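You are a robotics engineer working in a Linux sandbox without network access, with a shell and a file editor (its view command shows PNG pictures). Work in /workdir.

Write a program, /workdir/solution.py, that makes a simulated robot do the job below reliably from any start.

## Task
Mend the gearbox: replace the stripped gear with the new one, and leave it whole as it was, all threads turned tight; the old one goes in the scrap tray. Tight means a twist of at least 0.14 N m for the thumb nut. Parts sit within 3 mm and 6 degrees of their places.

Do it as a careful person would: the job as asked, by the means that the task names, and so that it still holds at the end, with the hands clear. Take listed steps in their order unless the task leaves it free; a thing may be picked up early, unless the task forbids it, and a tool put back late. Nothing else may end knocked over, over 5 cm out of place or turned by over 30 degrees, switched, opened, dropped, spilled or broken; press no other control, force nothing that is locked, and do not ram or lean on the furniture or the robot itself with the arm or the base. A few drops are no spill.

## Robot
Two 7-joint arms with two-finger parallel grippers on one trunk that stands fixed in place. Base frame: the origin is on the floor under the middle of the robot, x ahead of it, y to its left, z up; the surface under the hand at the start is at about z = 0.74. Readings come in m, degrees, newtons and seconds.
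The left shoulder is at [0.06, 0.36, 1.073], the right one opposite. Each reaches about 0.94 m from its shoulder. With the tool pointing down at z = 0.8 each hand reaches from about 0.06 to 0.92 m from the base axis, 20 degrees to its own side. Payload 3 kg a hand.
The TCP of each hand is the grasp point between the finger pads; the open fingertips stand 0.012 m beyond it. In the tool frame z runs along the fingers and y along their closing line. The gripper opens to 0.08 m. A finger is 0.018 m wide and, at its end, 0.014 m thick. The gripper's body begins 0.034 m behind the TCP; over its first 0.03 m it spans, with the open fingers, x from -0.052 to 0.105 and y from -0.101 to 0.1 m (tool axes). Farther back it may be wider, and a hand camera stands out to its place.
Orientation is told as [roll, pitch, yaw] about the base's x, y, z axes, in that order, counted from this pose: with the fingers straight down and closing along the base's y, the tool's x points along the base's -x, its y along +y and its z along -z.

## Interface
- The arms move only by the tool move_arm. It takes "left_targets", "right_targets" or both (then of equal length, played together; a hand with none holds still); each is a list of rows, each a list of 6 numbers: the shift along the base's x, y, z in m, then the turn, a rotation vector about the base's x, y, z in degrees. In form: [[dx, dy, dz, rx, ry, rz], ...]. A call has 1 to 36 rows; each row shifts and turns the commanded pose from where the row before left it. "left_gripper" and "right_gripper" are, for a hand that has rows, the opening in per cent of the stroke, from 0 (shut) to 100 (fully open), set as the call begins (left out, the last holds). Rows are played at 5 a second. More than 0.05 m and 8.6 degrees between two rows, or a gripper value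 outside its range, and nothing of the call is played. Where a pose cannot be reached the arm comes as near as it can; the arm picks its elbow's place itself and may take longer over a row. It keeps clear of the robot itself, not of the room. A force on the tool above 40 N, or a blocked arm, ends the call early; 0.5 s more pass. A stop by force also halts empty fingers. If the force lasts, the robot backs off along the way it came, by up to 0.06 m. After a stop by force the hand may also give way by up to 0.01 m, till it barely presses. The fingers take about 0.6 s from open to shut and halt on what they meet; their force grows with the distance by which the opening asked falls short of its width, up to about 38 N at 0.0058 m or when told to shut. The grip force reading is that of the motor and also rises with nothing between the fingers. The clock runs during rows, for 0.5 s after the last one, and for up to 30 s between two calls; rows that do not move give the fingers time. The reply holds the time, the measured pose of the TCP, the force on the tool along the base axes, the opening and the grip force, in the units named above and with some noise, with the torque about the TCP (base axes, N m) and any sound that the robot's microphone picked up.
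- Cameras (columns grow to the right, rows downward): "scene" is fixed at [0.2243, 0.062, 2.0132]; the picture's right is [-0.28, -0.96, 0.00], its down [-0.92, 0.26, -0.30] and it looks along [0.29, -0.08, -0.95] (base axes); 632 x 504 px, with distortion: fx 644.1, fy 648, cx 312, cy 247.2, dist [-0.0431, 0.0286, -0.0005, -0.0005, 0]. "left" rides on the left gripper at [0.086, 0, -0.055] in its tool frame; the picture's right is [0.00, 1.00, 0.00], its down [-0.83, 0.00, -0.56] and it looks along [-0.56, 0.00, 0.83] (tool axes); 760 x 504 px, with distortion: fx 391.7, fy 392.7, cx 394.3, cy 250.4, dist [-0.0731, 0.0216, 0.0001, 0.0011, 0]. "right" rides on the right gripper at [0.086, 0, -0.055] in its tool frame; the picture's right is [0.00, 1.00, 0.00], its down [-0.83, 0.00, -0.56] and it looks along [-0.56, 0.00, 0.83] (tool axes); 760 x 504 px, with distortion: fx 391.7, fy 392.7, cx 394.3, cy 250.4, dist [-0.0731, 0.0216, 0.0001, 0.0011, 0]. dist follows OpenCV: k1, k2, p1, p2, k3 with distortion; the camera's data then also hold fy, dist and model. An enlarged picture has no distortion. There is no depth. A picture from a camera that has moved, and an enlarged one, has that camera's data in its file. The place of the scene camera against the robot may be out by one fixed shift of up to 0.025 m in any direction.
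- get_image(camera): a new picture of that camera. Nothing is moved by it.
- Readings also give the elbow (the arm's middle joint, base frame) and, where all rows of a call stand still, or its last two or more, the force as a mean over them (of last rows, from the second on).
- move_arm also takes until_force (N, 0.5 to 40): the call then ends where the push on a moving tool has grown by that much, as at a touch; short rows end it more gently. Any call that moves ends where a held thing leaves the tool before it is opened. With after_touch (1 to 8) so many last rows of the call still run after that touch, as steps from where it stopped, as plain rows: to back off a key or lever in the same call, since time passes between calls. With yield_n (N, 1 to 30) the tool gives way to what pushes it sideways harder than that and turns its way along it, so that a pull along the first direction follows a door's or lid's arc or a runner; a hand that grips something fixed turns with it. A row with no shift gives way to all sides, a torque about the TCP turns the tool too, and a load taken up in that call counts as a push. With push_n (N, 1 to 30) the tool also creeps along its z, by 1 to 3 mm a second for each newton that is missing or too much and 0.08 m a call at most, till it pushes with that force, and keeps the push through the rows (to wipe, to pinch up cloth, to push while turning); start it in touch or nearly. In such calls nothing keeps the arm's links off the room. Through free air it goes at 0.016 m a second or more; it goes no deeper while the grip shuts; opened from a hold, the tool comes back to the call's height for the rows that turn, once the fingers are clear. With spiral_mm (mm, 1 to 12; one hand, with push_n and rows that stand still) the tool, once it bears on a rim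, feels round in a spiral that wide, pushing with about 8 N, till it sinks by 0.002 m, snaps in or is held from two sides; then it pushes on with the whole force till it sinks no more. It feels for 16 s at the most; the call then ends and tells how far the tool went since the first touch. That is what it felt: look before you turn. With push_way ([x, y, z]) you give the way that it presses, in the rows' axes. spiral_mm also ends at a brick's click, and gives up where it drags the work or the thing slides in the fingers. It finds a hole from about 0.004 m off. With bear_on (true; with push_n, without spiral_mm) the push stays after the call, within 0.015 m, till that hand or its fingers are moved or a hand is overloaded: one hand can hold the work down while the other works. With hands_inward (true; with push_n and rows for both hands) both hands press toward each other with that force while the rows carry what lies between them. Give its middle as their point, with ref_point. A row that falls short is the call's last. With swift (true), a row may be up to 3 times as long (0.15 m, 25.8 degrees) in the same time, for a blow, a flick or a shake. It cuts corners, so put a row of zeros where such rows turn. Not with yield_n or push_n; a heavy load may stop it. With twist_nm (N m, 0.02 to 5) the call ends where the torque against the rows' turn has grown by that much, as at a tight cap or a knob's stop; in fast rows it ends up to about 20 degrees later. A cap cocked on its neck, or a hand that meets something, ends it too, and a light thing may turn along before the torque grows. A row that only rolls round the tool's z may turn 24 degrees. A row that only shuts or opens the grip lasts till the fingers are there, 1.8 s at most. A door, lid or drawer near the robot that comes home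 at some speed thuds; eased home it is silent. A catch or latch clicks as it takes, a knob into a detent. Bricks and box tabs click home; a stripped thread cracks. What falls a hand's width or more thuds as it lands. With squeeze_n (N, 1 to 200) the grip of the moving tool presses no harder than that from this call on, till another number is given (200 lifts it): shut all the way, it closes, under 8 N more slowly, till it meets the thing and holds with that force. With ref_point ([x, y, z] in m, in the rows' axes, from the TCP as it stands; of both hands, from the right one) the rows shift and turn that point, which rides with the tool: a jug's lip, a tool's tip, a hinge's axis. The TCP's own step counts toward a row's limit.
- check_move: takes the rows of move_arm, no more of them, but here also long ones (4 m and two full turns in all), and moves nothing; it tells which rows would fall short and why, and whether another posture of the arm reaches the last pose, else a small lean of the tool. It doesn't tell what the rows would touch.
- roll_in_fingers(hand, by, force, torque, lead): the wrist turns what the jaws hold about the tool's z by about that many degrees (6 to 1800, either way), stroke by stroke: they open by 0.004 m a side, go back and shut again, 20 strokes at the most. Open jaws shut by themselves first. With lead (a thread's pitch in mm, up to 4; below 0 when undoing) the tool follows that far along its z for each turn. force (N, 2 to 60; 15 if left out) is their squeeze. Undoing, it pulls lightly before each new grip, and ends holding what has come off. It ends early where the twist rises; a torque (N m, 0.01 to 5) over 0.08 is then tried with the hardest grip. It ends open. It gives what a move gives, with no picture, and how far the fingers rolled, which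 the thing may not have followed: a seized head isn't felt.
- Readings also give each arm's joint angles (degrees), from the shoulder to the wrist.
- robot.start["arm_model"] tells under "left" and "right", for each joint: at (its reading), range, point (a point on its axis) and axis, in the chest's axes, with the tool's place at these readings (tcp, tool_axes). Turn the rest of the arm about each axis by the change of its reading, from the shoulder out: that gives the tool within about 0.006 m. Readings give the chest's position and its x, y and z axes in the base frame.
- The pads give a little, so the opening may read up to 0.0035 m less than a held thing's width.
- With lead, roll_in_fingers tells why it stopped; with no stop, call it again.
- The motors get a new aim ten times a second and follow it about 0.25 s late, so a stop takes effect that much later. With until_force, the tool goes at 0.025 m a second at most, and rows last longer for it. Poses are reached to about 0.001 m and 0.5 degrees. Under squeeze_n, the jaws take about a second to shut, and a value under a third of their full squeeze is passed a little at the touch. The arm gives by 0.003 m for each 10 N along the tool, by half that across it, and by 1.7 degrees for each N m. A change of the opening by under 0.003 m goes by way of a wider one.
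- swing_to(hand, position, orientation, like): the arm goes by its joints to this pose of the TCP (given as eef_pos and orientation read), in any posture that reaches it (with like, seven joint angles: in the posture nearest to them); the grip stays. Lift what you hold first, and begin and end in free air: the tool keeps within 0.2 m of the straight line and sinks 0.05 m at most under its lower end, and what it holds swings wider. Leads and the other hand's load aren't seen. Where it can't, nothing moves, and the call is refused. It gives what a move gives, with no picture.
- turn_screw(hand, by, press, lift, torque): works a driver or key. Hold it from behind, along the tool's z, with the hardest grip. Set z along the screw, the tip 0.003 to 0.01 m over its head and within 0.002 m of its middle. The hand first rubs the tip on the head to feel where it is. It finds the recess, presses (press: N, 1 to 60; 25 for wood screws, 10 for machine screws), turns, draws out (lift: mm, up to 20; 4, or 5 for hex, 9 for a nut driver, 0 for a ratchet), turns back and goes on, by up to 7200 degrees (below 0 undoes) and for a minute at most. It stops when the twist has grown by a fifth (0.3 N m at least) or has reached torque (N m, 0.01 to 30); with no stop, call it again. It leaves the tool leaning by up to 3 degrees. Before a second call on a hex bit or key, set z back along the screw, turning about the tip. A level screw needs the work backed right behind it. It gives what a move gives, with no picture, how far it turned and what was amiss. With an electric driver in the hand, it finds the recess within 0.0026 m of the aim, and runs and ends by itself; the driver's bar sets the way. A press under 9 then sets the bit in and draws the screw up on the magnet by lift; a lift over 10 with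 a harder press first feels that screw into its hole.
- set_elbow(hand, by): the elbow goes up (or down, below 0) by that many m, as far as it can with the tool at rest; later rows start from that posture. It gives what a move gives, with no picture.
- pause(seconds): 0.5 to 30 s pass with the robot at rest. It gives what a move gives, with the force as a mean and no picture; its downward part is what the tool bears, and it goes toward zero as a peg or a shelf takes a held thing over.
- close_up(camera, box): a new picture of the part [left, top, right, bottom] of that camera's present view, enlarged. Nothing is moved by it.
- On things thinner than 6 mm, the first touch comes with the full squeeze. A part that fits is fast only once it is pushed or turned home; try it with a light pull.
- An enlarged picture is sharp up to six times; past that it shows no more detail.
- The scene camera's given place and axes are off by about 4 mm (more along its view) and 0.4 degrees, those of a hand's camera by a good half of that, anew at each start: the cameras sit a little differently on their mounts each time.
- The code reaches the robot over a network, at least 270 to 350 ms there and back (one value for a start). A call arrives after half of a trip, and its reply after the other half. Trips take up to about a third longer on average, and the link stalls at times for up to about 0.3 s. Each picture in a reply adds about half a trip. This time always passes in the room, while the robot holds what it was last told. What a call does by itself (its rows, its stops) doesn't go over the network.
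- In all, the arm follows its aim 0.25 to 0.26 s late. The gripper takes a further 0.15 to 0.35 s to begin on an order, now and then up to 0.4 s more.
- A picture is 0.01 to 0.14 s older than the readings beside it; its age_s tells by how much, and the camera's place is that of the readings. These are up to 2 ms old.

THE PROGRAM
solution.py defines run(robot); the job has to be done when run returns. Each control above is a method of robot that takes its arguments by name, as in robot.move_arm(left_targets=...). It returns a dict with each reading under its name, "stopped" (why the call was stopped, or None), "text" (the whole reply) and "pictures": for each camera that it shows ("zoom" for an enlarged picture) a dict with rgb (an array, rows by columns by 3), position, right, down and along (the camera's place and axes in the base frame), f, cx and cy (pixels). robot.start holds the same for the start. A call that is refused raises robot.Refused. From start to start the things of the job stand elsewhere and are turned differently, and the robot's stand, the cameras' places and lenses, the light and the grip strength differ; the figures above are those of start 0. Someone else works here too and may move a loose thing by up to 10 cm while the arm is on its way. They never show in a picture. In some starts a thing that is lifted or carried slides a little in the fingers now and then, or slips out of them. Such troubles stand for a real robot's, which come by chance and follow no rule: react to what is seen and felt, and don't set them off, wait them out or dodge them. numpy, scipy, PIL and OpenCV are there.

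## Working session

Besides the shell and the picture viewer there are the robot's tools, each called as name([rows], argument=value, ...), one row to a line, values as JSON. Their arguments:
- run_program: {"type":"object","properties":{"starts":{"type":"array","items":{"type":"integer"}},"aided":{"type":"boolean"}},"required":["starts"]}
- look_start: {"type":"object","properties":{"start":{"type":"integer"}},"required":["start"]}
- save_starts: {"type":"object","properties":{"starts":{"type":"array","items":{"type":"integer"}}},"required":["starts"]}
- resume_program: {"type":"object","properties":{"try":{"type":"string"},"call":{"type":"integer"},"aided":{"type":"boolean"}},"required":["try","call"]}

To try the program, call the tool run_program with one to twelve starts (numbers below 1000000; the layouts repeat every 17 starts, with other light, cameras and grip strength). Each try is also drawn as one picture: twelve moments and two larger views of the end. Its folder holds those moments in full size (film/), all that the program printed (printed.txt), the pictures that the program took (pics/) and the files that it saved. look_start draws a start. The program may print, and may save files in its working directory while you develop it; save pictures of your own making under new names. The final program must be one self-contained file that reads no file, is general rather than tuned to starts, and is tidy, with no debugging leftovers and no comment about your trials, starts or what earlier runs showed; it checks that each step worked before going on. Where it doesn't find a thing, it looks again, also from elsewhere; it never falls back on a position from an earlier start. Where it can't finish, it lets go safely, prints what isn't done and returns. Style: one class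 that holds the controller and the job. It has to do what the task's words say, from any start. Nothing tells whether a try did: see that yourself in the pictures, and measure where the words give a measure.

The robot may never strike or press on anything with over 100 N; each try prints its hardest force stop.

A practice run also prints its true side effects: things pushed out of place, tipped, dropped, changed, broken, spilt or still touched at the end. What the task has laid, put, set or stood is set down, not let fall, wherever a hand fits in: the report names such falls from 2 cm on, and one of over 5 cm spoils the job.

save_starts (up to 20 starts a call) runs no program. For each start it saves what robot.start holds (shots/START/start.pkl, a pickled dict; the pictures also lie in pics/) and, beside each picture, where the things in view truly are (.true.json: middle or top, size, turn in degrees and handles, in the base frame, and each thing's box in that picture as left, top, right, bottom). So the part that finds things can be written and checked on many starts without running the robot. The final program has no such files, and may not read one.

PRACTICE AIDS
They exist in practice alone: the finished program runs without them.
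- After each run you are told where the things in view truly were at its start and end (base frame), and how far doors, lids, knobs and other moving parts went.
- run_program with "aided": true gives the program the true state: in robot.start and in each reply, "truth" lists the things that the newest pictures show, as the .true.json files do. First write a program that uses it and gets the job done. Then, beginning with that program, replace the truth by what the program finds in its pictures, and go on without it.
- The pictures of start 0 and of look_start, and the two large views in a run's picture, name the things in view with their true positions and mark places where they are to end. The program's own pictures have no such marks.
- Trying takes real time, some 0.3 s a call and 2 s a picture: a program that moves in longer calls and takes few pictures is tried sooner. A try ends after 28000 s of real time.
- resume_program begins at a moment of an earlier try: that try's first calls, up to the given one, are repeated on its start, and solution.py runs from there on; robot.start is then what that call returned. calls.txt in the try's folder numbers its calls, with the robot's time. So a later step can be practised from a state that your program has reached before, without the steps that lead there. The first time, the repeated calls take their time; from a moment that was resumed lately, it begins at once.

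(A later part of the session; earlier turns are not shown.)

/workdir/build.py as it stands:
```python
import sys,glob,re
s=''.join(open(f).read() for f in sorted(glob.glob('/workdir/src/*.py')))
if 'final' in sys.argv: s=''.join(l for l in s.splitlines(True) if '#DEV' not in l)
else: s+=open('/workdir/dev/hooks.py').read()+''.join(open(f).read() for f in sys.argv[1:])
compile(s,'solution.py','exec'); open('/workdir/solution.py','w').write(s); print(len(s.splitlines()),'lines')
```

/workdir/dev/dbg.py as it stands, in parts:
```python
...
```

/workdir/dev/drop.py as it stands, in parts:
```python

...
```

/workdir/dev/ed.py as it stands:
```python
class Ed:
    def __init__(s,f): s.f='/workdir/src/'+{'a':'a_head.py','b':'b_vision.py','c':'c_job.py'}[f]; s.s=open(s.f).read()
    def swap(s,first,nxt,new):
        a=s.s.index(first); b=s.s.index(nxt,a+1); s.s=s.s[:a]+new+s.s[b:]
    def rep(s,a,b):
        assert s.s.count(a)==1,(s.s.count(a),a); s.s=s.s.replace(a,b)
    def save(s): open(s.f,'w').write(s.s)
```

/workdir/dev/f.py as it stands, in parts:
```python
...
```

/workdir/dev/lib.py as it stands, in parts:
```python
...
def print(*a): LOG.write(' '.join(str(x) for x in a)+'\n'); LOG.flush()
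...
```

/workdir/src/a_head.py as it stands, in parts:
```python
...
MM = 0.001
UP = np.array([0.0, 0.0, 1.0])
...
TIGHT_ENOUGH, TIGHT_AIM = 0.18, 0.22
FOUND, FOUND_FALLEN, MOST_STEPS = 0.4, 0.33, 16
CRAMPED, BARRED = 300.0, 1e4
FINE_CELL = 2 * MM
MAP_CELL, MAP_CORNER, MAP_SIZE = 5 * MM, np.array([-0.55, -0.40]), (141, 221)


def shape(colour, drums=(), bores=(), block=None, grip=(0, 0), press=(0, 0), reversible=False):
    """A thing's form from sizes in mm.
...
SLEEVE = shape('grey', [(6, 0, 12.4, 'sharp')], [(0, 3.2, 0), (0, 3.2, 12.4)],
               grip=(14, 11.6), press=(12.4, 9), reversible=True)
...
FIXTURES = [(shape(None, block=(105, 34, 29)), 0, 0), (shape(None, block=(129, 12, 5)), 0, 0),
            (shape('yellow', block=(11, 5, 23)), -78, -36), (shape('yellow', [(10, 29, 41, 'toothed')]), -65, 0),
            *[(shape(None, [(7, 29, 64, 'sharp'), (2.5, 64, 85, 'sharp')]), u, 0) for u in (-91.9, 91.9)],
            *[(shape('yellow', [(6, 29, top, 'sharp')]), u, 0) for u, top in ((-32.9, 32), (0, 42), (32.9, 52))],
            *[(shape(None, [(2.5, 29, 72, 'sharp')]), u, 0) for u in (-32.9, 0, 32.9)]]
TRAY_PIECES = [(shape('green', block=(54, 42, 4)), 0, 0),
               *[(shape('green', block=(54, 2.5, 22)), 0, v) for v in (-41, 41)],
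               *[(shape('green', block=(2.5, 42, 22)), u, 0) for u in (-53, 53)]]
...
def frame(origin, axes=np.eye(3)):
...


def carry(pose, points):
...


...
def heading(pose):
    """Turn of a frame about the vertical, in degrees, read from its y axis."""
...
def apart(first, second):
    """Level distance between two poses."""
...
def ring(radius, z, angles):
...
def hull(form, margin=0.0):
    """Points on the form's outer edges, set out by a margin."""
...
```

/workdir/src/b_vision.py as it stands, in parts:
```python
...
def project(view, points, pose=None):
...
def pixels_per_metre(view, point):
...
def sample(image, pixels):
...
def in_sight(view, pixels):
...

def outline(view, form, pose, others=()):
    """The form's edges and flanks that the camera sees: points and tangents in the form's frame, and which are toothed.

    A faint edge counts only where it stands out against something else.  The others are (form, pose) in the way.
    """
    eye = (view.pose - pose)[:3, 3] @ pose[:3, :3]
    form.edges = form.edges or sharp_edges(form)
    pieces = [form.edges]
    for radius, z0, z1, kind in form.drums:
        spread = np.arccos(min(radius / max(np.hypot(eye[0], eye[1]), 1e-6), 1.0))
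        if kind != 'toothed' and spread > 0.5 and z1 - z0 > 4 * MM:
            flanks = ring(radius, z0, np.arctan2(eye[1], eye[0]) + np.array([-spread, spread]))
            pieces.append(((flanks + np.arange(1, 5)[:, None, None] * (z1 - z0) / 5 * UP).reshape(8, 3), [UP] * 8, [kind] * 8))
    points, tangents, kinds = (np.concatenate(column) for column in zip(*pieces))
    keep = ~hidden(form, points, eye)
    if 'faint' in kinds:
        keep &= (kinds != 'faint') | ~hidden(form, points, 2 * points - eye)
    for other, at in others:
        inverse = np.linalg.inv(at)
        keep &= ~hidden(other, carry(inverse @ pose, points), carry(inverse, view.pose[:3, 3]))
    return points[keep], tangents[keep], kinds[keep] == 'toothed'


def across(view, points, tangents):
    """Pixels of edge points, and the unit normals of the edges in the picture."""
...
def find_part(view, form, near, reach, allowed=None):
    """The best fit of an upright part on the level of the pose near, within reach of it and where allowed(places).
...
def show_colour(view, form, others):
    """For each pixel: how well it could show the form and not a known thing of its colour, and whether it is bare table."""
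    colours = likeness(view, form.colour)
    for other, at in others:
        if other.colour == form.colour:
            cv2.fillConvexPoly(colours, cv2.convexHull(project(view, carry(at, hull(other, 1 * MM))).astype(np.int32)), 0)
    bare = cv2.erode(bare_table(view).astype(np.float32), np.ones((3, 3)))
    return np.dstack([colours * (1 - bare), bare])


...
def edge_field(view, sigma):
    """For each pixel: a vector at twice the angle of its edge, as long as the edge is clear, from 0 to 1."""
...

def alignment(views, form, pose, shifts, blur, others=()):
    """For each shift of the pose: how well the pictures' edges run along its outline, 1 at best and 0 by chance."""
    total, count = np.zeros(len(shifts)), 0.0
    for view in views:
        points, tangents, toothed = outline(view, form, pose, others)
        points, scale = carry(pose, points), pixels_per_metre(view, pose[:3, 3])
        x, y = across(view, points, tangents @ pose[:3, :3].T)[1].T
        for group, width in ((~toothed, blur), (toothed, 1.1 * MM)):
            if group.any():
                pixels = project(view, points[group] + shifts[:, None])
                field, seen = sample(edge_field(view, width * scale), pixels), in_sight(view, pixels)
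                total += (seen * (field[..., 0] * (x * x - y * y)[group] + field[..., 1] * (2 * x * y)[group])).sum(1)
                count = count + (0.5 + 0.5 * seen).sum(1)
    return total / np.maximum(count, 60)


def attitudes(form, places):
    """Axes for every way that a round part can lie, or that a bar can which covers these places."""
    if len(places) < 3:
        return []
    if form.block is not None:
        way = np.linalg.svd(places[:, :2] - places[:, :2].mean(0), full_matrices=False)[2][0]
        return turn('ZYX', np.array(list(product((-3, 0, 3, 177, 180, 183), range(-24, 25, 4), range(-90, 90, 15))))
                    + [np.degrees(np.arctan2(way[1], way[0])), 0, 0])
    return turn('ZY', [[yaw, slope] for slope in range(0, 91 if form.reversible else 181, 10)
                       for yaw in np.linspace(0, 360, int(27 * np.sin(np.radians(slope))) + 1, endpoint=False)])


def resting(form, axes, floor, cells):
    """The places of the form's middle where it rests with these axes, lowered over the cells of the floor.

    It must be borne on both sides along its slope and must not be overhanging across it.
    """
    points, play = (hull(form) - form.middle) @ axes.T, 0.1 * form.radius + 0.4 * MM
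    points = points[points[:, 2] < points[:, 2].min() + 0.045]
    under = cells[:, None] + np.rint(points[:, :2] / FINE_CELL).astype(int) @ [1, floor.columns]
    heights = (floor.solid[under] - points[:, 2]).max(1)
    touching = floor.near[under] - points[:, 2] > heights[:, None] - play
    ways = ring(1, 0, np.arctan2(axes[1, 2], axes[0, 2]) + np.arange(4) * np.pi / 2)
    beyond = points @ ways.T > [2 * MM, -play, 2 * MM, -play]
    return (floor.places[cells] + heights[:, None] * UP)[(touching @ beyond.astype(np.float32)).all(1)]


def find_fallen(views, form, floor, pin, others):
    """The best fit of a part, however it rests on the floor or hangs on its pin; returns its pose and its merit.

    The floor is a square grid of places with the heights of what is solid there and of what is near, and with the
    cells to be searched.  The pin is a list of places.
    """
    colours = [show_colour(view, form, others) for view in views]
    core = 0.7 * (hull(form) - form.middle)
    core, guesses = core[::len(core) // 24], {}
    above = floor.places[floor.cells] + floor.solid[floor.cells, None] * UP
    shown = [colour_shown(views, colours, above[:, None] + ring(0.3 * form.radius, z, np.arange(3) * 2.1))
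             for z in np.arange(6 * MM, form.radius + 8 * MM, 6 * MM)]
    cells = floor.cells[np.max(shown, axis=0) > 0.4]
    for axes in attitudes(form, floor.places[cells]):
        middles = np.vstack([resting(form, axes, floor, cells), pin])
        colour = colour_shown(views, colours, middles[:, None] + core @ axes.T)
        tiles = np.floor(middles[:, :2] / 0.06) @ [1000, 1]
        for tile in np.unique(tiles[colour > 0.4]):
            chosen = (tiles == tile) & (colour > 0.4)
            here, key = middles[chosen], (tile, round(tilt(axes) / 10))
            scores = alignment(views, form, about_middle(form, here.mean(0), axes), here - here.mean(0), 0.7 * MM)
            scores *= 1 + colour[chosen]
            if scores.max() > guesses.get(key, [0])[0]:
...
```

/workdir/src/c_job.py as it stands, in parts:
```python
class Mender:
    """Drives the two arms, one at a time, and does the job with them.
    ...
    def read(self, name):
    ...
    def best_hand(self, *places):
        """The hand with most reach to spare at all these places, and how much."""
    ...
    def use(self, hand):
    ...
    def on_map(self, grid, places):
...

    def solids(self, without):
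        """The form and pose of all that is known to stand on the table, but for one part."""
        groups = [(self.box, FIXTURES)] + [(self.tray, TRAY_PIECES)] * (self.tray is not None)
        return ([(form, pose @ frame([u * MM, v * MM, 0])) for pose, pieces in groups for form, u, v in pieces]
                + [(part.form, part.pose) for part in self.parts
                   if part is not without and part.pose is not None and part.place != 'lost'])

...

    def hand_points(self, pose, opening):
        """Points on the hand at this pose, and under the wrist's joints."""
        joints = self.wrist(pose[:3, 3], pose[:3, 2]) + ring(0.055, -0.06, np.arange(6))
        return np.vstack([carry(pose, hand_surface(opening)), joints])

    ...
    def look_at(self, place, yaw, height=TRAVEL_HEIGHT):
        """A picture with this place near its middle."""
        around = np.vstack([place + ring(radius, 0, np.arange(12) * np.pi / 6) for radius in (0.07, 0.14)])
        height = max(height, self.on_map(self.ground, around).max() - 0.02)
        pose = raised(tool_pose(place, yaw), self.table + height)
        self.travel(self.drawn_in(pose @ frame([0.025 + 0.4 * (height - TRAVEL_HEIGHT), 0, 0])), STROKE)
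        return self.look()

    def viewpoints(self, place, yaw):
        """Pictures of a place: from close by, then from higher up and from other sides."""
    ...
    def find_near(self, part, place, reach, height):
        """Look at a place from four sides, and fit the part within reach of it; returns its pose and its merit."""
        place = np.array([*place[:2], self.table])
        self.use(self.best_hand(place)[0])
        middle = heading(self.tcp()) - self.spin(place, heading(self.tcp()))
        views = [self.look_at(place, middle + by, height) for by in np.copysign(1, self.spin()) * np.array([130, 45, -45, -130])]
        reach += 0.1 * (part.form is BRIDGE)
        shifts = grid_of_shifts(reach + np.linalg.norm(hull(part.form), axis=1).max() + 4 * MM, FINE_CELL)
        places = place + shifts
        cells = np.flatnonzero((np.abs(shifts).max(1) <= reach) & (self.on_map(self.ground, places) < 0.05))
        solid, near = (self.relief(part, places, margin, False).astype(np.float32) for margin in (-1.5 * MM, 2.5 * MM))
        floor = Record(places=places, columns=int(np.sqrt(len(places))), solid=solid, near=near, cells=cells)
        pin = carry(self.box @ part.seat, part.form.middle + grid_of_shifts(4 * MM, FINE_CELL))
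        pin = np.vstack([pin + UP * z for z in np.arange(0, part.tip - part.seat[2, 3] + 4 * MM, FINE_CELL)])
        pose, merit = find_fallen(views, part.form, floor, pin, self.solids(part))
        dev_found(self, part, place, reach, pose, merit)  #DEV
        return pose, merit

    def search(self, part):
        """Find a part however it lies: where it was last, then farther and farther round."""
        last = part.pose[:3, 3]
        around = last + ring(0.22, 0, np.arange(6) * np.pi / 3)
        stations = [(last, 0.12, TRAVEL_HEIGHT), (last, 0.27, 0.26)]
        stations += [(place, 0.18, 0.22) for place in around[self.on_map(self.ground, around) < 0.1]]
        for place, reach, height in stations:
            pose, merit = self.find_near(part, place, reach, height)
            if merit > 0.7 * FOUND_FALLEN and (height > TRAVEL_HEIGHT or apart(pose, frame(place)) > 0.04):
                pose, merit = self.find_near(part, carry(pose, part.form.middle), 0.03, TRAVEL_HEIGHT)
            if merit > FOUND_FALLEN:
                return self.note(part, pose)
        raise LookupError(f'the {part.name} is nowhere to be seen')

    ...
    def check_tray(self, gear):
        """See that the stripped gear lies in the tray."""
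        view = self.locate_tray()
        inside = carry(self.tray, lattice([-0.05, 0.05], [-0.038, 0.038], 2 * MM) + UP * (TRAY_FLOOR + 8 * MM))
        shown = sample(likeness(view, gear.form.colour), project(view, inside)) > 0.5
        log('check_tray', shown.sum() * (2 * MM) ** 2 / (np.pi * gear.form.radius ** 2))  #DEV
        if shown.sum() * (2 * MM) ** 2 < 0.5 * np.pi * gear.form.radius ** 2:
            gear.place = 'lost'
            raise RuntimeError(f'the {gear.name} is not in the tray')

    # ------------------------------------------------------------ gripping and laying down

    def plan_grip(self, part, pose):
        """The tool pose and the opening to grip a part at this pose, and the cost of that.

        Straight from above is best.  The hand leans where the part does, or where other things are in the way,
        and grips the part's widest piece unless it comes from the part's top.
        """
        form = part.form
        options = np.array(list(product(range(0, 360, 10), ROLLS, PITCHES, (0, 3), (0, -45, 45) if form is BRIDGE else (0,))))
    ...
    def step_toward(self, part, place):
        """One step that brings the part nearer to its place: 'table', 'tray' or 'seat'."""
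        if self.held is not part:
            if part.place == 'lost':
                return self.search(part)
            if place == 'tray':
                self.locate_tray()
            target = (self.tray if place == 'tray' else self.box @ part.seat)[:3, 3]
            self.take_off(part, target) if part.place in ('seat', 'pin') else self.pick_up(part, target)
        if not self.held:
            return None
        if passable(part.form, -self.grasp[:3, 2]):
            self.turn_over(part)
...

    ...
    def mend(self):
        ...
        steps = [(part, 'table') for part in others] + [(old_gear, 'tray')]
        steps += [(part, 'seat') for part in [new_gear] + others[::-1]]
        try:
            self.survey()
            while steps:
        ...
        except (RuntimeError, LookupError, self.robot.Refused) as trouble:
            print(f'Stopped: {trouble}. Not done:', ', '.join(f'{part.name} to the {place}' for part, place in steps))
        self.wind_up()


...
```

View /workdir/pics/m.png

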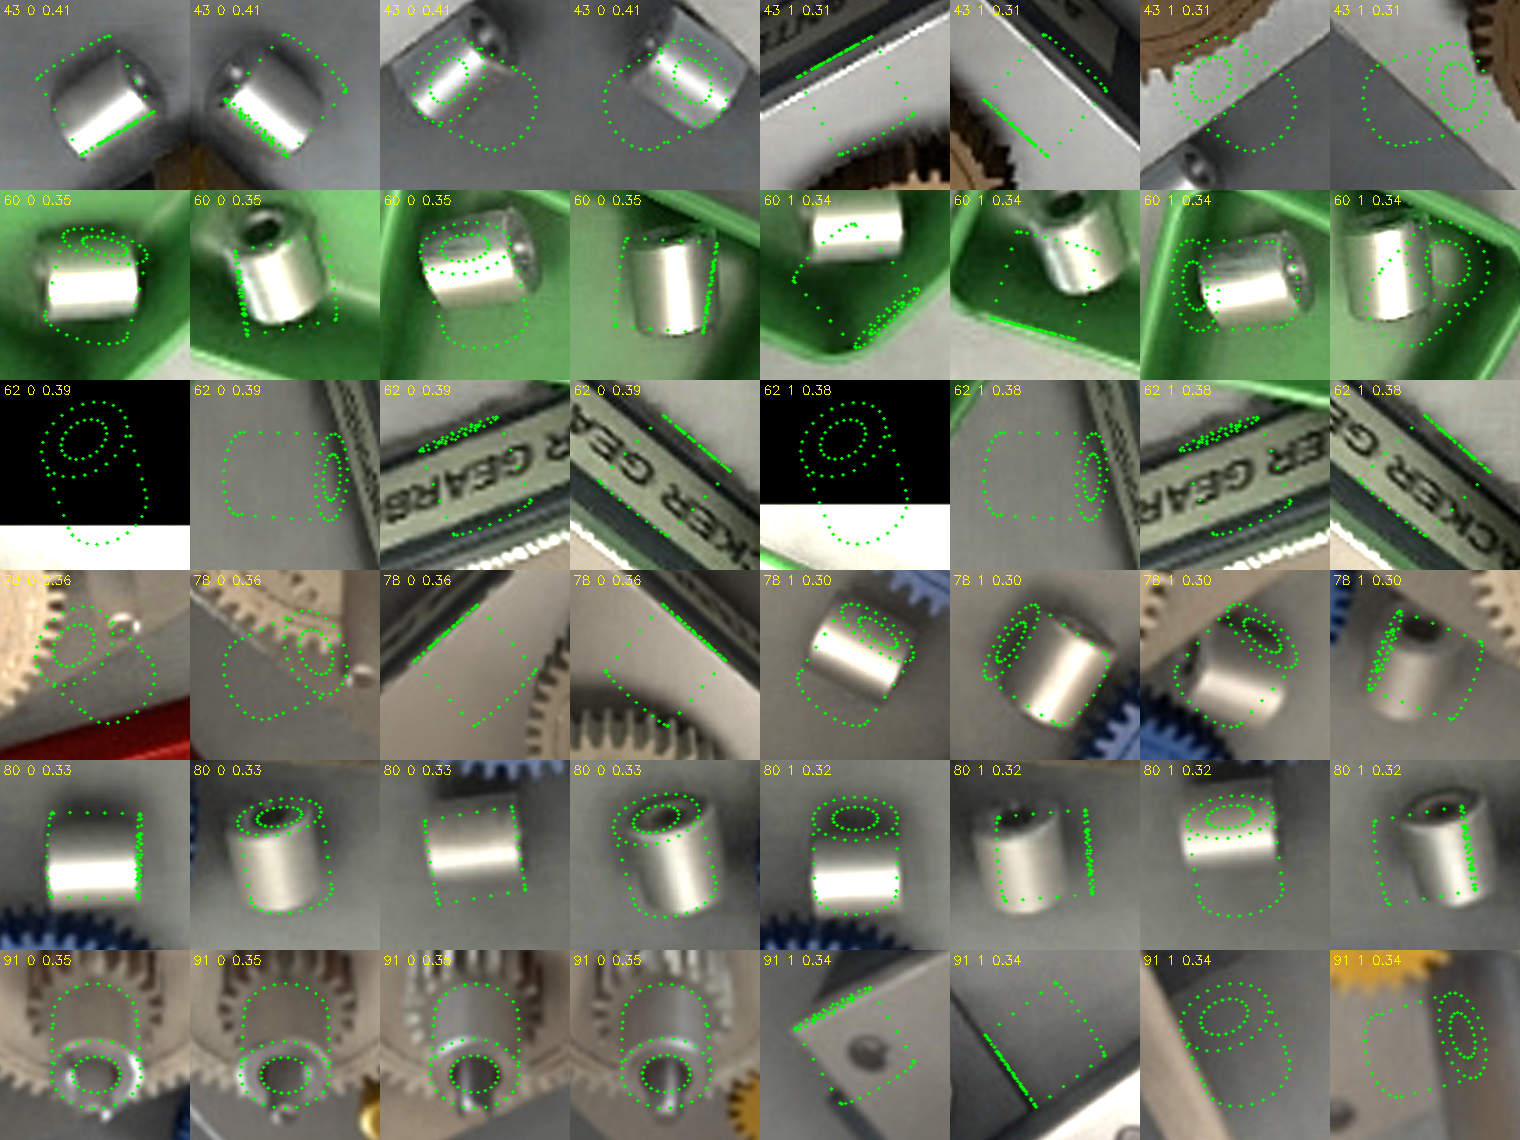

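```bash
cd /workdir && python - <<'E'
exec(open('/workdir/dev/ed.py').read())
e=Ed('b')
e.rep("def outline(view, form, pose, others=()):","def outline(view, form, pose, others=(), stripes=2):")
e.rep('''    A faint edge counts only where it stands out against something else.  The others are (form, pose) in the way.
''','''    A faint edge counts only where it stands out against something else.  The others are (form, pose) in the way.
    With more than two stripes, lines of shading between the flanks count too.
''')
e.rep('''            flanks = ring(radius, z0, np.arctan2(eye[1], eye[0]) + np.array([-spread, spread]))
            pieces.append(((flanks + np.arange(1, 5)[:, None, None] * (z1 - z0) / 5 * UP).reshape(8, 3), [UP] * 8, [kind] * 8))
''','''            flanks = ring(radius, z0, np.arctan2(eye[1], eye[0]) + np.linspace(-spread, spread, stripes))
            flanks = np.vstack([flanks + UP * z for z in np.linspace(0, z1 - z0, 6)[1:-1]])
            pieces.append((flanks, [UP] * len(flanks), [kind] * len(flanks)))
''')
e.swap("def alignment(","def attitudes(",'''def alignment(views, form, pose, shifts, blur, others=()):
    """For each shift of the pose: how well the pictures' edges run along its outline, about 1 at best and 0 by chance.

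    Each stretch of the outline counts once, however many points crowd on it, and a long outline tells more.
    """
    total, length = np.zeros(len(shifts)), 1.0
    for view in views:
        points, tangents, toothed = outline(view, form, pose, others, stripes=STRIPES)
        points, scale = carry(pose, points), pixels_per_metre(view, pose[:3, 3])
        pixels, normals = across(view, points, tangents @ pose[:3, :3].T)
        _, stretch, crowd = np.unique(np.rint(pixels / (2.5 * MM * scale)) @ [1, 1e4], return_inverse=True, return_counts=True)
        (x, y), weights = normals.T, 1 / crowd[stretch]
        for group, width in ((~toothed, blur), (toothed, 1.1 * MM)):
            if group.any():
                pixels = project(view, points[group] + shifts[:, None])
                field, seen = sample(edge_field(view, width * scale), pixels), in_sight(view, pixels)
                total += (seen * (field[..., 0] * (x * x - y * y)[group] + field[..., 1] * (2 * x * y)[group])) @ weights[group]
        length += weights.sum()
    return total / np.sqrt(length * 0.4 * len(views) * len(form.edges[0]))


''')
e.swap("def resting(","def find_fallen(",'''def skyline(solids, places, margin):
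    """The height above the places of those solids, each a form and a pose, that stand within a margin of them."""
    heights = np.full(places.shape[:-1], -np.inf)
    for form, pose in solids:
        offset = places[..., :2] - pose[:2, 3]
        if form.block is not None:
            inside = np.all(np.abs(offset @ pose[:2, :2]) < form.block[:2] + margin, axis=-1)
            heights[inside] = np.maximum(heights[inside], pose[2, 3] + form.height)
        for radius, _, top, _ in form.drums:
            inside = np.hypot(offset[..., 0], offset[..., 1]) < radius + margin
            heights[inside] = np.maximum(heights[inside], pose[2, 3] + top)
    return heights


def resting(form, axes, floor, cells):
    """The places of the form's middle where it rests with these axes, lowered over the cells of the floor.

    It must be borne on both sides along its slope and must not be overhanging across it.
    """
    points, play = (hull(form) - form.middle) @ axes.T, 0.1 * form.radius + 0.4 * MM
    points = points[points[:, 2] < points[:, 2].min() + 0.045]
    under = cells[:, None] + np.rint(points[:, :2] / FINE_CELL).astype(int) @ [1, floor.columns]
    ways = ring(1, 0, np.arctan2(axes[1, 2], axes[0, 2]) + np.arange(4) * np.pi / 2)
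    beyond = (points @ ways.T > [2 * MM, -play, 2 * MM, -play]).astype(np.float32)
    gaps, last = floor.near[under] - points[:, 2], np.inf
    for solid in floor.layers:
        heights = (solid[under] - points[:, 2]).max(1)
        borne = ((gaps > heights[:, None] - play) @ beyond).all(1) & (heights < last)
        yield np.c_[floor.places[cells[borne], :2], heights[borne]]
        last = heights


''')
e.rep('''    The floor is a square grid of places with the heights of what is solid there and of what is near, and with the
    cells to be searched.  The pin is a list of places.
''','''    The floor is a square grid of places, with the cells to be searched, the level of what is near each place, and
    two layers of what is solid there: with and without the loose things, which a fall may have pushed away.
    The pin is a list of places.
''')
e.rep('''    above = floor.places[floor.cells] + floor.solid[floor.cells, None] * UP
''','''    above = np.c_[floor.places[floor.cells, :2], floor.layers[-1][floor.cells]]
''')
e.rep("np.vstack([resting(form, axes, floor, cells), pin])","np.vstack([*resting(form, axes, floor, cells), pin])")
e.save()
e=Ed('a'); e.rep("FINE_CELL = 2 * MM\n","FINE_CELL = 2 * MM\nSTRIPES = 6\n"); e.save()
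e=Ed('c')
e.swap("    def solids(","    def hand_points(",'''    def solids(self, without, loose=True):
        """The form and pose of all that is known to stand on the table, but for one part; loose things if asked."""
        groups = [(self.box, FIXTURES)] + [(self.tray, TRAY_PIECES)] * (loose and self.tray is not None)
        return ([(form, pose @ frame([u * MM, v * MM, 0])) for pose, pieces in groups for form, u, v in pieces]
                + [(part.form, part.pose) for part in self.parts if part is not without and part.pose is not None
                   and (part.place != 'lost' if loose else part.place in ('seat', 'pin'))])

    def relief(self, without, places, margin=4 * MM):
        """The height of all that stands within a margin of each place, known or not, but for one part."""
        return np.maximum(self.on_map(self.ground, places), skyline(self.solids(without), places, margin) - self.table)

''')
e.rep('''        solid, near = (self.relief(part, places, margin, False).astype(np.float32) for margin in (-1.5 * MM, 2.5 * MM))
        floor = Record(places=places, columns=int(np.sqrt(len(places))), solid=solid, near=near, cells=cells)
''','''        near, *layers = (np.maximum(skyline(self.solids(part, loose), places, margin * MM), self.table).astype(np.float32)
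                         for loose, margin in ((True, 2.5), (True, -1.5), (False, -1.5)))
        floor = Record(places=places, columns=int(np.sqrt(len(places))), cells=cells, near=near, layers=layers)
''')
e.save()
E
sed -i 's/"""The height above the places of those solids, each a form and a pose, that stand within a margin of them."""/"""For each place: the top level of those solids, each a form and a pose, that stand within a margin of it."""/' src/b_vision.py
python dev/bench.py 42 43 60 61 62 78 79 80 91 2 66 45 82 81 44 25
```

```text
ok  42 020_2:305 sleeve r0.12 [-58, -53, 6] t90 m0.54 rival0.16 e1.5 dt1 60s
ok  43 020_2:348 sleeve r0.12 [-70, -50, 6] t90 m0.45 rival0.19 e1.8 dt1 48s
LOW 60 020_3:625 sleeve r0.12 [-18, -151, 10] t90 m0.24 rival0.18 e4.3 dt10 53s
ok  61 020_3:637 sleeve r0.03 [-18, -151, 10] t90 m0.28 rival0.16 e3.9 dt7 15s
ok  62 020_3:654 sleeve r0.12 [-21, -154, 10] t90 m0.35 rival0.17 e2.2 dt2 46s
ok  78 020_5:497 sleeve r0.12 [-32, 59, 7] t90 m0.55 rival0.12 e1.8 dt1 41s
ok  79 020_5:511 sleeve r0.03 [-32, 58, 7] t90 m0.53 rival0.16 e1.9 dt3 13s
ok  80 020_5:628 sleeve r0.12 [-22, 61, 7] t90 m0.55 rival0.18 e1.8 dt2 47s
ok  91 020_7:464 sleeve r0.12 [-33, 0, 57] t0 m0.30 rival0.20 e0.7 dt1 55s
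ok  2 019_15:194 bridge r0.12 [22, 84, 6] t0 m1.07 rival0.58 e1.3 dt1 43s
ok  66 020_5:209 bridge r0.12 [12, -96, 7] t180 m1.02 rival0.51 e1.5 dt1 96s
ok  45 020_3:71 horn r0.03 [174, -98, 6] t180 m0.92 rival0.00 e1.0 dt2 10s
ok  82 020_7:126 right nut r0.03 [231, 82, 6] t180 m0.66 rival0.00 e0.8 dt1 5s
ok  81 020_7:113 right nut r0.12 [231, 82, 6] t180 m0.67 rival0.02 e1.0 dt2 5s
ok  44 020_3:59 horn r0.12 [174, -98, 6] t180 m0.93 rival0.00 e0.3 dt2 12s
ok  25 020_0:156 right nut r0.12 [172, -57, 5] t0 m0.68 rival0.09 e1.8 dt2 8s
{'ok ': 15, 'LOW': 1, 'BAD': 0, 'FP ': 0, 'abs': 0} cpu mean/max 34.8 95.6
ok merits [0.28 0.3  0.35 0.45 0.53 0.54 0.55 0.55 0.66 0.67 0.68 0.92] absent merits []
```

```bash
cd /workdir && (setsid nohup python dev/bench.py > /tmp/bench2.txt 2>&1 &) ; python - <<'E'
exec(open('/workdir/dev/ed.py').read())
e=Ed('c')
e.rep('''    # ------------------------------------------------------------ gripping and laying down
''','''    def check_seat(self, part):
        """See that a part on top of the gearbox is still on its seat."""
        self.use(self.best_hand(part.pose[:3, 3])[0])
        for view in self.viewpoints(part.pose[:3, 3], heading(self.box) + 90):
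            pose, merit = find_part(view, part.form, self.box @ part.seat, 8 * MM)
            log('check_seat', part.name, merit, apart(pose, part.pose) * 1e3)  #DEV
            if merit > FOUND and apart(pose, part.pose) < 3 * MM:
                return
        part.place = 'lost'
        raise RuntimeError(f'the {part.name} is no longer on its seat')

    # ------------------------------------------------------------ gripping and laying down
''')
e.rep('''        """One step that brings the part nearer to its place: 'table', 'tray' or 'seat'."""
        if self.held is not part:
''','''        """One step that brings the part nearer to its place, 'table', 'tray' or 'seat', or a look if it is there."""
        if self.held is not part:
            if part.place == place:
                return self.check_tray(part) if place == 'tray' else self.check_seat(part)
''')
e.rep('''        steps += [(part, 'seat') for part in [new_gear] + others[::-1]]
''','''        steps += [(part, 'seat') for part in [new_gear] + others[::-1]]
        steps += [(part, 'seat') for part in others[:3]] + [(old_gear, 'tray')]
''')
e.rep('''            print(f'Stopped: {trouble}. Not done:', ', '.join(f'{part.name} to the {place}' for part, place in steps))
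''','''            print(f'Stopped: {trouble}. Not done or not confirmed:',
                  ', '.join(dict.fromkeys(f'{part.name} to the {place}' for part, place in steps)))
''')
e.rep('''        height = max(height, self.on_map(self.ground, around).max() - 0.02)
''','''        height = max(height, self.on_map(self.ground, around).max() - 0.02)
''')
e.save()
E
cat > dev/cap.py <<'E'

_ask = Mender.ask
def ask(self, *a, **k):
    if DEV.n > 1500 and not getattr(DEV, 'capped', 0): DEV.capped = 1; raise LookupError('dev cap')
    return _ask(self, *a, **k)
Mender.ask = ask
E
grep -n "look_at" src/c_job.py
```

```text
460:    def look_at(self, place, yaw, height=TRAVEL_HEIGHT):
470:        yield self.look_at(place, yaw)
473:            yield self.look_at(place, middle + by, height)
494:        views = [self.look_at(place, middle + by, height) for by in np.copysign(1, self.spin()) * np.array([130, 45, -45, -130])]
```

```bash
sleep 570; cat /tmp/bench2.txt
```

```text
bash: line 159: setsid: command not found
```

```bash
while pgrep -f dev/bench.py >/dev/null; do sleep 10; done; cat /tmp/bench2.txt
```

```text
bash: line 159: setsid: command not found
```

```bash
cd /workdir && python dev/bench.py > /tmp/bench2.txt 2>&1; cat /tmp/bench2.txt
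```

```text
Still running in the background as job /tmp/bash_jobs.1000/cbf5c3850175 (pid 23645).
```

```bash
ps aux | grep bench.py | head; cat /tmp/bench2.txt
```

```text
agent    24310  0.0  0.0   4324  2620 ?        S    04:02   0:00 grep bench.py
```

```bash
while pgrep -f dev/bench.py >/dev/null; do sleep 10; done; cat /tmp/bench2.txt
```

```text
FP  8 019_15:280 output gear r0.18 [29, -67, 20] t0 m0.30 rival0.27 e8.8 dt119 112s
FP  19 019_15:528 new gear r0.18 [-35, 5, 77] t41 m0.46 rival0.46 e160.0 dt136 162s
FP  20 019_15:542 new gear r0.18 [-37, 5, 75] t41 m0.26 rival0.26 e243.3 dt12 80s
BAD 22 019_15:654 new gear r0.03 [-37, 5, 75] t41 m0.38 rival0.15 e10.6 dt100 42s
LOW 60 020_3:625 sleeve r0.12 [-18, -151, 10] t90 m0.24 rival0.18 e4.3 dt10 86s
{'ok ': 86, 'LOW': 1, 'BAD': 1, 'FP ': 3, 'abs': 9} cpu mean/max 57.7 546.7
ok merits [0.28 0.3  0.35 0.45 0.47 0.51 0.53 0.53 0.54 0.54 0.55 0.55] absent merits [0.12 0.13 0.15 0.18 0.24 0.3  0.39 0.47]
```

```bash
cd /workdir; grep -v sleeve dev/bench.txt | awk '{m=""; for(i=1;i<=NF;i++){ if($i ~ /^m[0-9]/) m=substr($i,2); if($i ~ /^rival/) r=substr($i,6)}; if ($1!="ok" || m<0.56 || r>0.25) print}' | cut -c1-120; python dev/dbg.py 19 22 8
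```

```text
ok  2 019_15:194 bridge r0.12 [22, 84, 6] t0 m1.07 rival0.58 e1.3 dt1 69s
ok  3 019_15:207 bridge r0.03 [22, 84, 6] t0 m1.10 rival0.57 e1.3 dt2 73s
abs 7 019_15:266 output gear r0.18 [28, -67, 18] t0 m0.24 rival0.24 e130.8 dt108 125s
FP  8 019_15:280 output gear r0.18 [29, -67, 20] t0 m0.30 rival0.27 e8.8 dt119 112s
ok  12 019_15:394 stripped gear r0.12 [-32, -58, 19] t30 m0.78 rival0.36 e1.3 dt1 101s
ok  14 019_15:429 stripped gear r0.12 [-37, -58, 9] t0 m0.67 rival0.37 e1.1 dt0 113s
ok  15 019_15:478 new gear r0.12 [-37, 5, 75] t41 m0.47 rival0.22 e0.3 dt1 100s
ok  16 019_15:490 new gear r0.27 [-37, 5, 75] t41 m0.54 rival0.26 e0.6 dt2 173s
abs 17 019_15:504 new gear r0.18 [-35, 5, 77] t41 m0.47 rival0.00 e2.7 dt2 84s
abs 18 019_15:516 new gear r0.18 [-35, 5, 77] t41 m0.30 rival0.17 e3.1 dt1 51s
FP  19 019_15:528 new gear r0.18 [-35, 5, 77] t41 m0.46 rival0.46 e160.0 dt136 162s
FP  20 019_15:542 new gear r0.18 [-37, 5, 75] t41 m0.26 rival0.26 e243.3 dt12 80s
abs 21 019_15:554 new gear r0.18 [-37, 5, 75] t41 m0.39 rival0.25 e0.8 dt1 89s
BAD 22 019_15:654 new gear r0.03 [-37, 5, 75] t41 m0.38 rival0.15 e10.6 dt100 42s
ok  28 020_0:259 bridge r0.12 [-66, 64, 8] t0 m1.05 rival0.57 e2.7 dt0 67s
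ok  29 020_0:271 bridge r0.03 [-66, 64, 8] t0 m1.10 rival0.58 e2.6 dt0 64s
abs 30 020_0:297 output gear r0.12 [446, -145, -720] t0 m0.15 rival0.15 e853.4 dt20 77s
abs 31 020_0:310 output gear r0.03 [447, -145, -723] t0 m0.13 rival0.13 e746.0 dt91 12s
ok  48 020_3:266 output gear r0.03 [68, -137, 14] t125 m0.67 rival0.43 e1.7 dt0 32s
ok  50 020_3:314 output gear r0.12 [148, -30, 14] t125 m0.51 rival0.00 e2.8 dt3 90s
ok  66 020_5:209 bridge r0.12 [12, -96, 7] t180 m1.02 rival0.51 e1.5 dt1 179s
ok  67 020_5:221 bridge r0.03 [12, -96, 7] t180 m1.01 rival0.49 e1.5 dt0 168s
ok  75 020_5:414 new gear r0.12 [-2, -55, 23] t44 m0.53 rival0.00 e1.4 dt2 40s
ok  93 020_7:581 bridge r0.12 [0, 61, 6] t0 m0.97 rival0.35 e0.9 dt2 73s
ok  94 020_7:593 bridge r0.03 [0, 61, 6] t0 m1.05 rival0.41 e0.9 dt1 68s
abs 95 020_11:58 horn r0.12 [116, 386, -723] t90 m0.12 rival0.12 e901.2 dt60 10s
abs 96 020_11:82 horn r0.27 [116, 386, -723] t90 m0.18 rival0.18 e899.8 dt41 11s
abs 97 020_11:107 horn r0.18 [117, 384, -721] t90 m0.10 rival0.10 e898.3 dt61 9s
FP  19 019_15:528 new gear r0.18 [-35, 5, 77] t41 m0.46 rival0.46 e160.0 dt136 186s
     guess [-131   63  -68] t180 s0.47 fit [-131   62  -67] t177 at [ -67 -137   19] col 0.48 merit 0.46
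     guess [-130   61  -64] t10 s0.56 fit [-130   61  -64] t7 at [ -66 -134    4] col 0.42 merit 0.45
     guess [-132   63  -67] t170 s0.44 fit [-132   63  -68] t171 at [ -67 -137   18] col 0.38 merit 0.45
     guess [-133   63  -66] t160 s0.43 fit [-133   62  -66] t159 at [ -67 -135   19] col 0.44 merit 0.39
BAD 22 019_15:654 new gear r0.03 [-37, 5, 75] t41 m0.38 rival0.15 e10.6 dt100 45s
     guess [-6 -2 -9] t140 s0.38 fit [-6 -2 -9] t141 at [-36   4  73] col 0.38 merit 0.38
     guess [-7 -5 -8] t130 s0.32 fit [-7 -5 -7] t133 at [-35   4  74] col 0.43 merit 0.36
     guess [-6 -3 -9] t150 s0.26 fit [-6 -2 -9] t151 at [-34   4  74] col 0.47 merit 0.27
     guess [1 1 4] t30 s0.18 fit [1 1 3] t29 at [-35   3  70] col 0.41 merit 0.25
FP  8 019_15:280 output gear r0.18 [29, -67, 20] t0 m0.30 rival0.27 e8.8 dt119 104s
     guess [-5  5 -5] t120 s0.32 fit [-5  5 -5] t119 at [ 11 -65  24] col 0.99 merit 0.30
     guess [13 21  9] t50 s0.25 fit [12 20  9] t50 at [ 20 -57  17] col 0.98 merit 0.27
     guess [ 5  2 -5] t120 s0.27 fit [ 5  2 -5] t121 at [ 10 -62  24] col 1.00 merit 0.25
     guess [10  9 -3] t140 s0.28 fit [ 9 10 -3] t139 at [  6 -60  30] col 1.00 merit 0.24
```

View /workdir/pics/m.png

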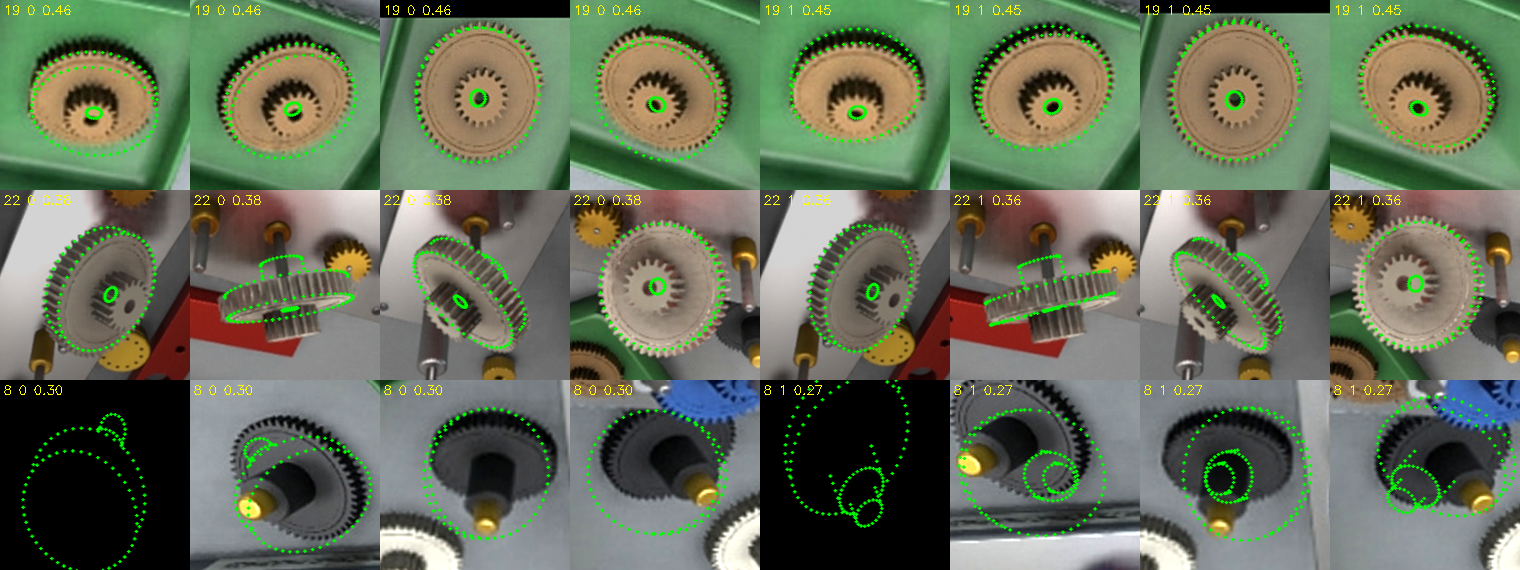

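```bash
cd /workdir && python - <<'E'
exec(open('/workdir/dev/ed.py').read())
e=Ed('b')
e.rep("        if other.colour == form.colour:\n","        if other.colour == form.colour or {other.colour, form.colour} == {'white', 'brown'}:\n")
e.rep("outline(view, form, pose, others, stripes=STRIPES)","outline(view, form, pose, others, stripes=6)")
e.save()
e=Ed('a'); e.rep("STRIPES = 6\n",""); e.rep("FOUND, FOUND_FALLEN, MOST_STEPS = 0.4, 0.33, 16","FOUND, FOUND_FALLEN, FOUND_SLEEVE, MOST_STEPS = 0.4, 0.36, 0.23, 16"); e.save()
e=Ed('c')
e.rep("        last = part.pose[:3, 3]\n        around","        last, enough = part.pose[:3, 3], FOUND_SLEEVE if part.form is SLEEVE else FOUND_FALLEN\n        around")
e.rep("merit > 0.7 * FOUND_FALLEN and","merit > 0.7 * enough and"); e.rep("if merit > FOUND_FALLEN:","if merit > enough:")
e.save()
E
sed -i 's/^CHANCE = .*/CHANCE = 0.4/' dev/drop.py; python build.py dev/drop.py dev/cap.py
```

```text
1944 lines
```

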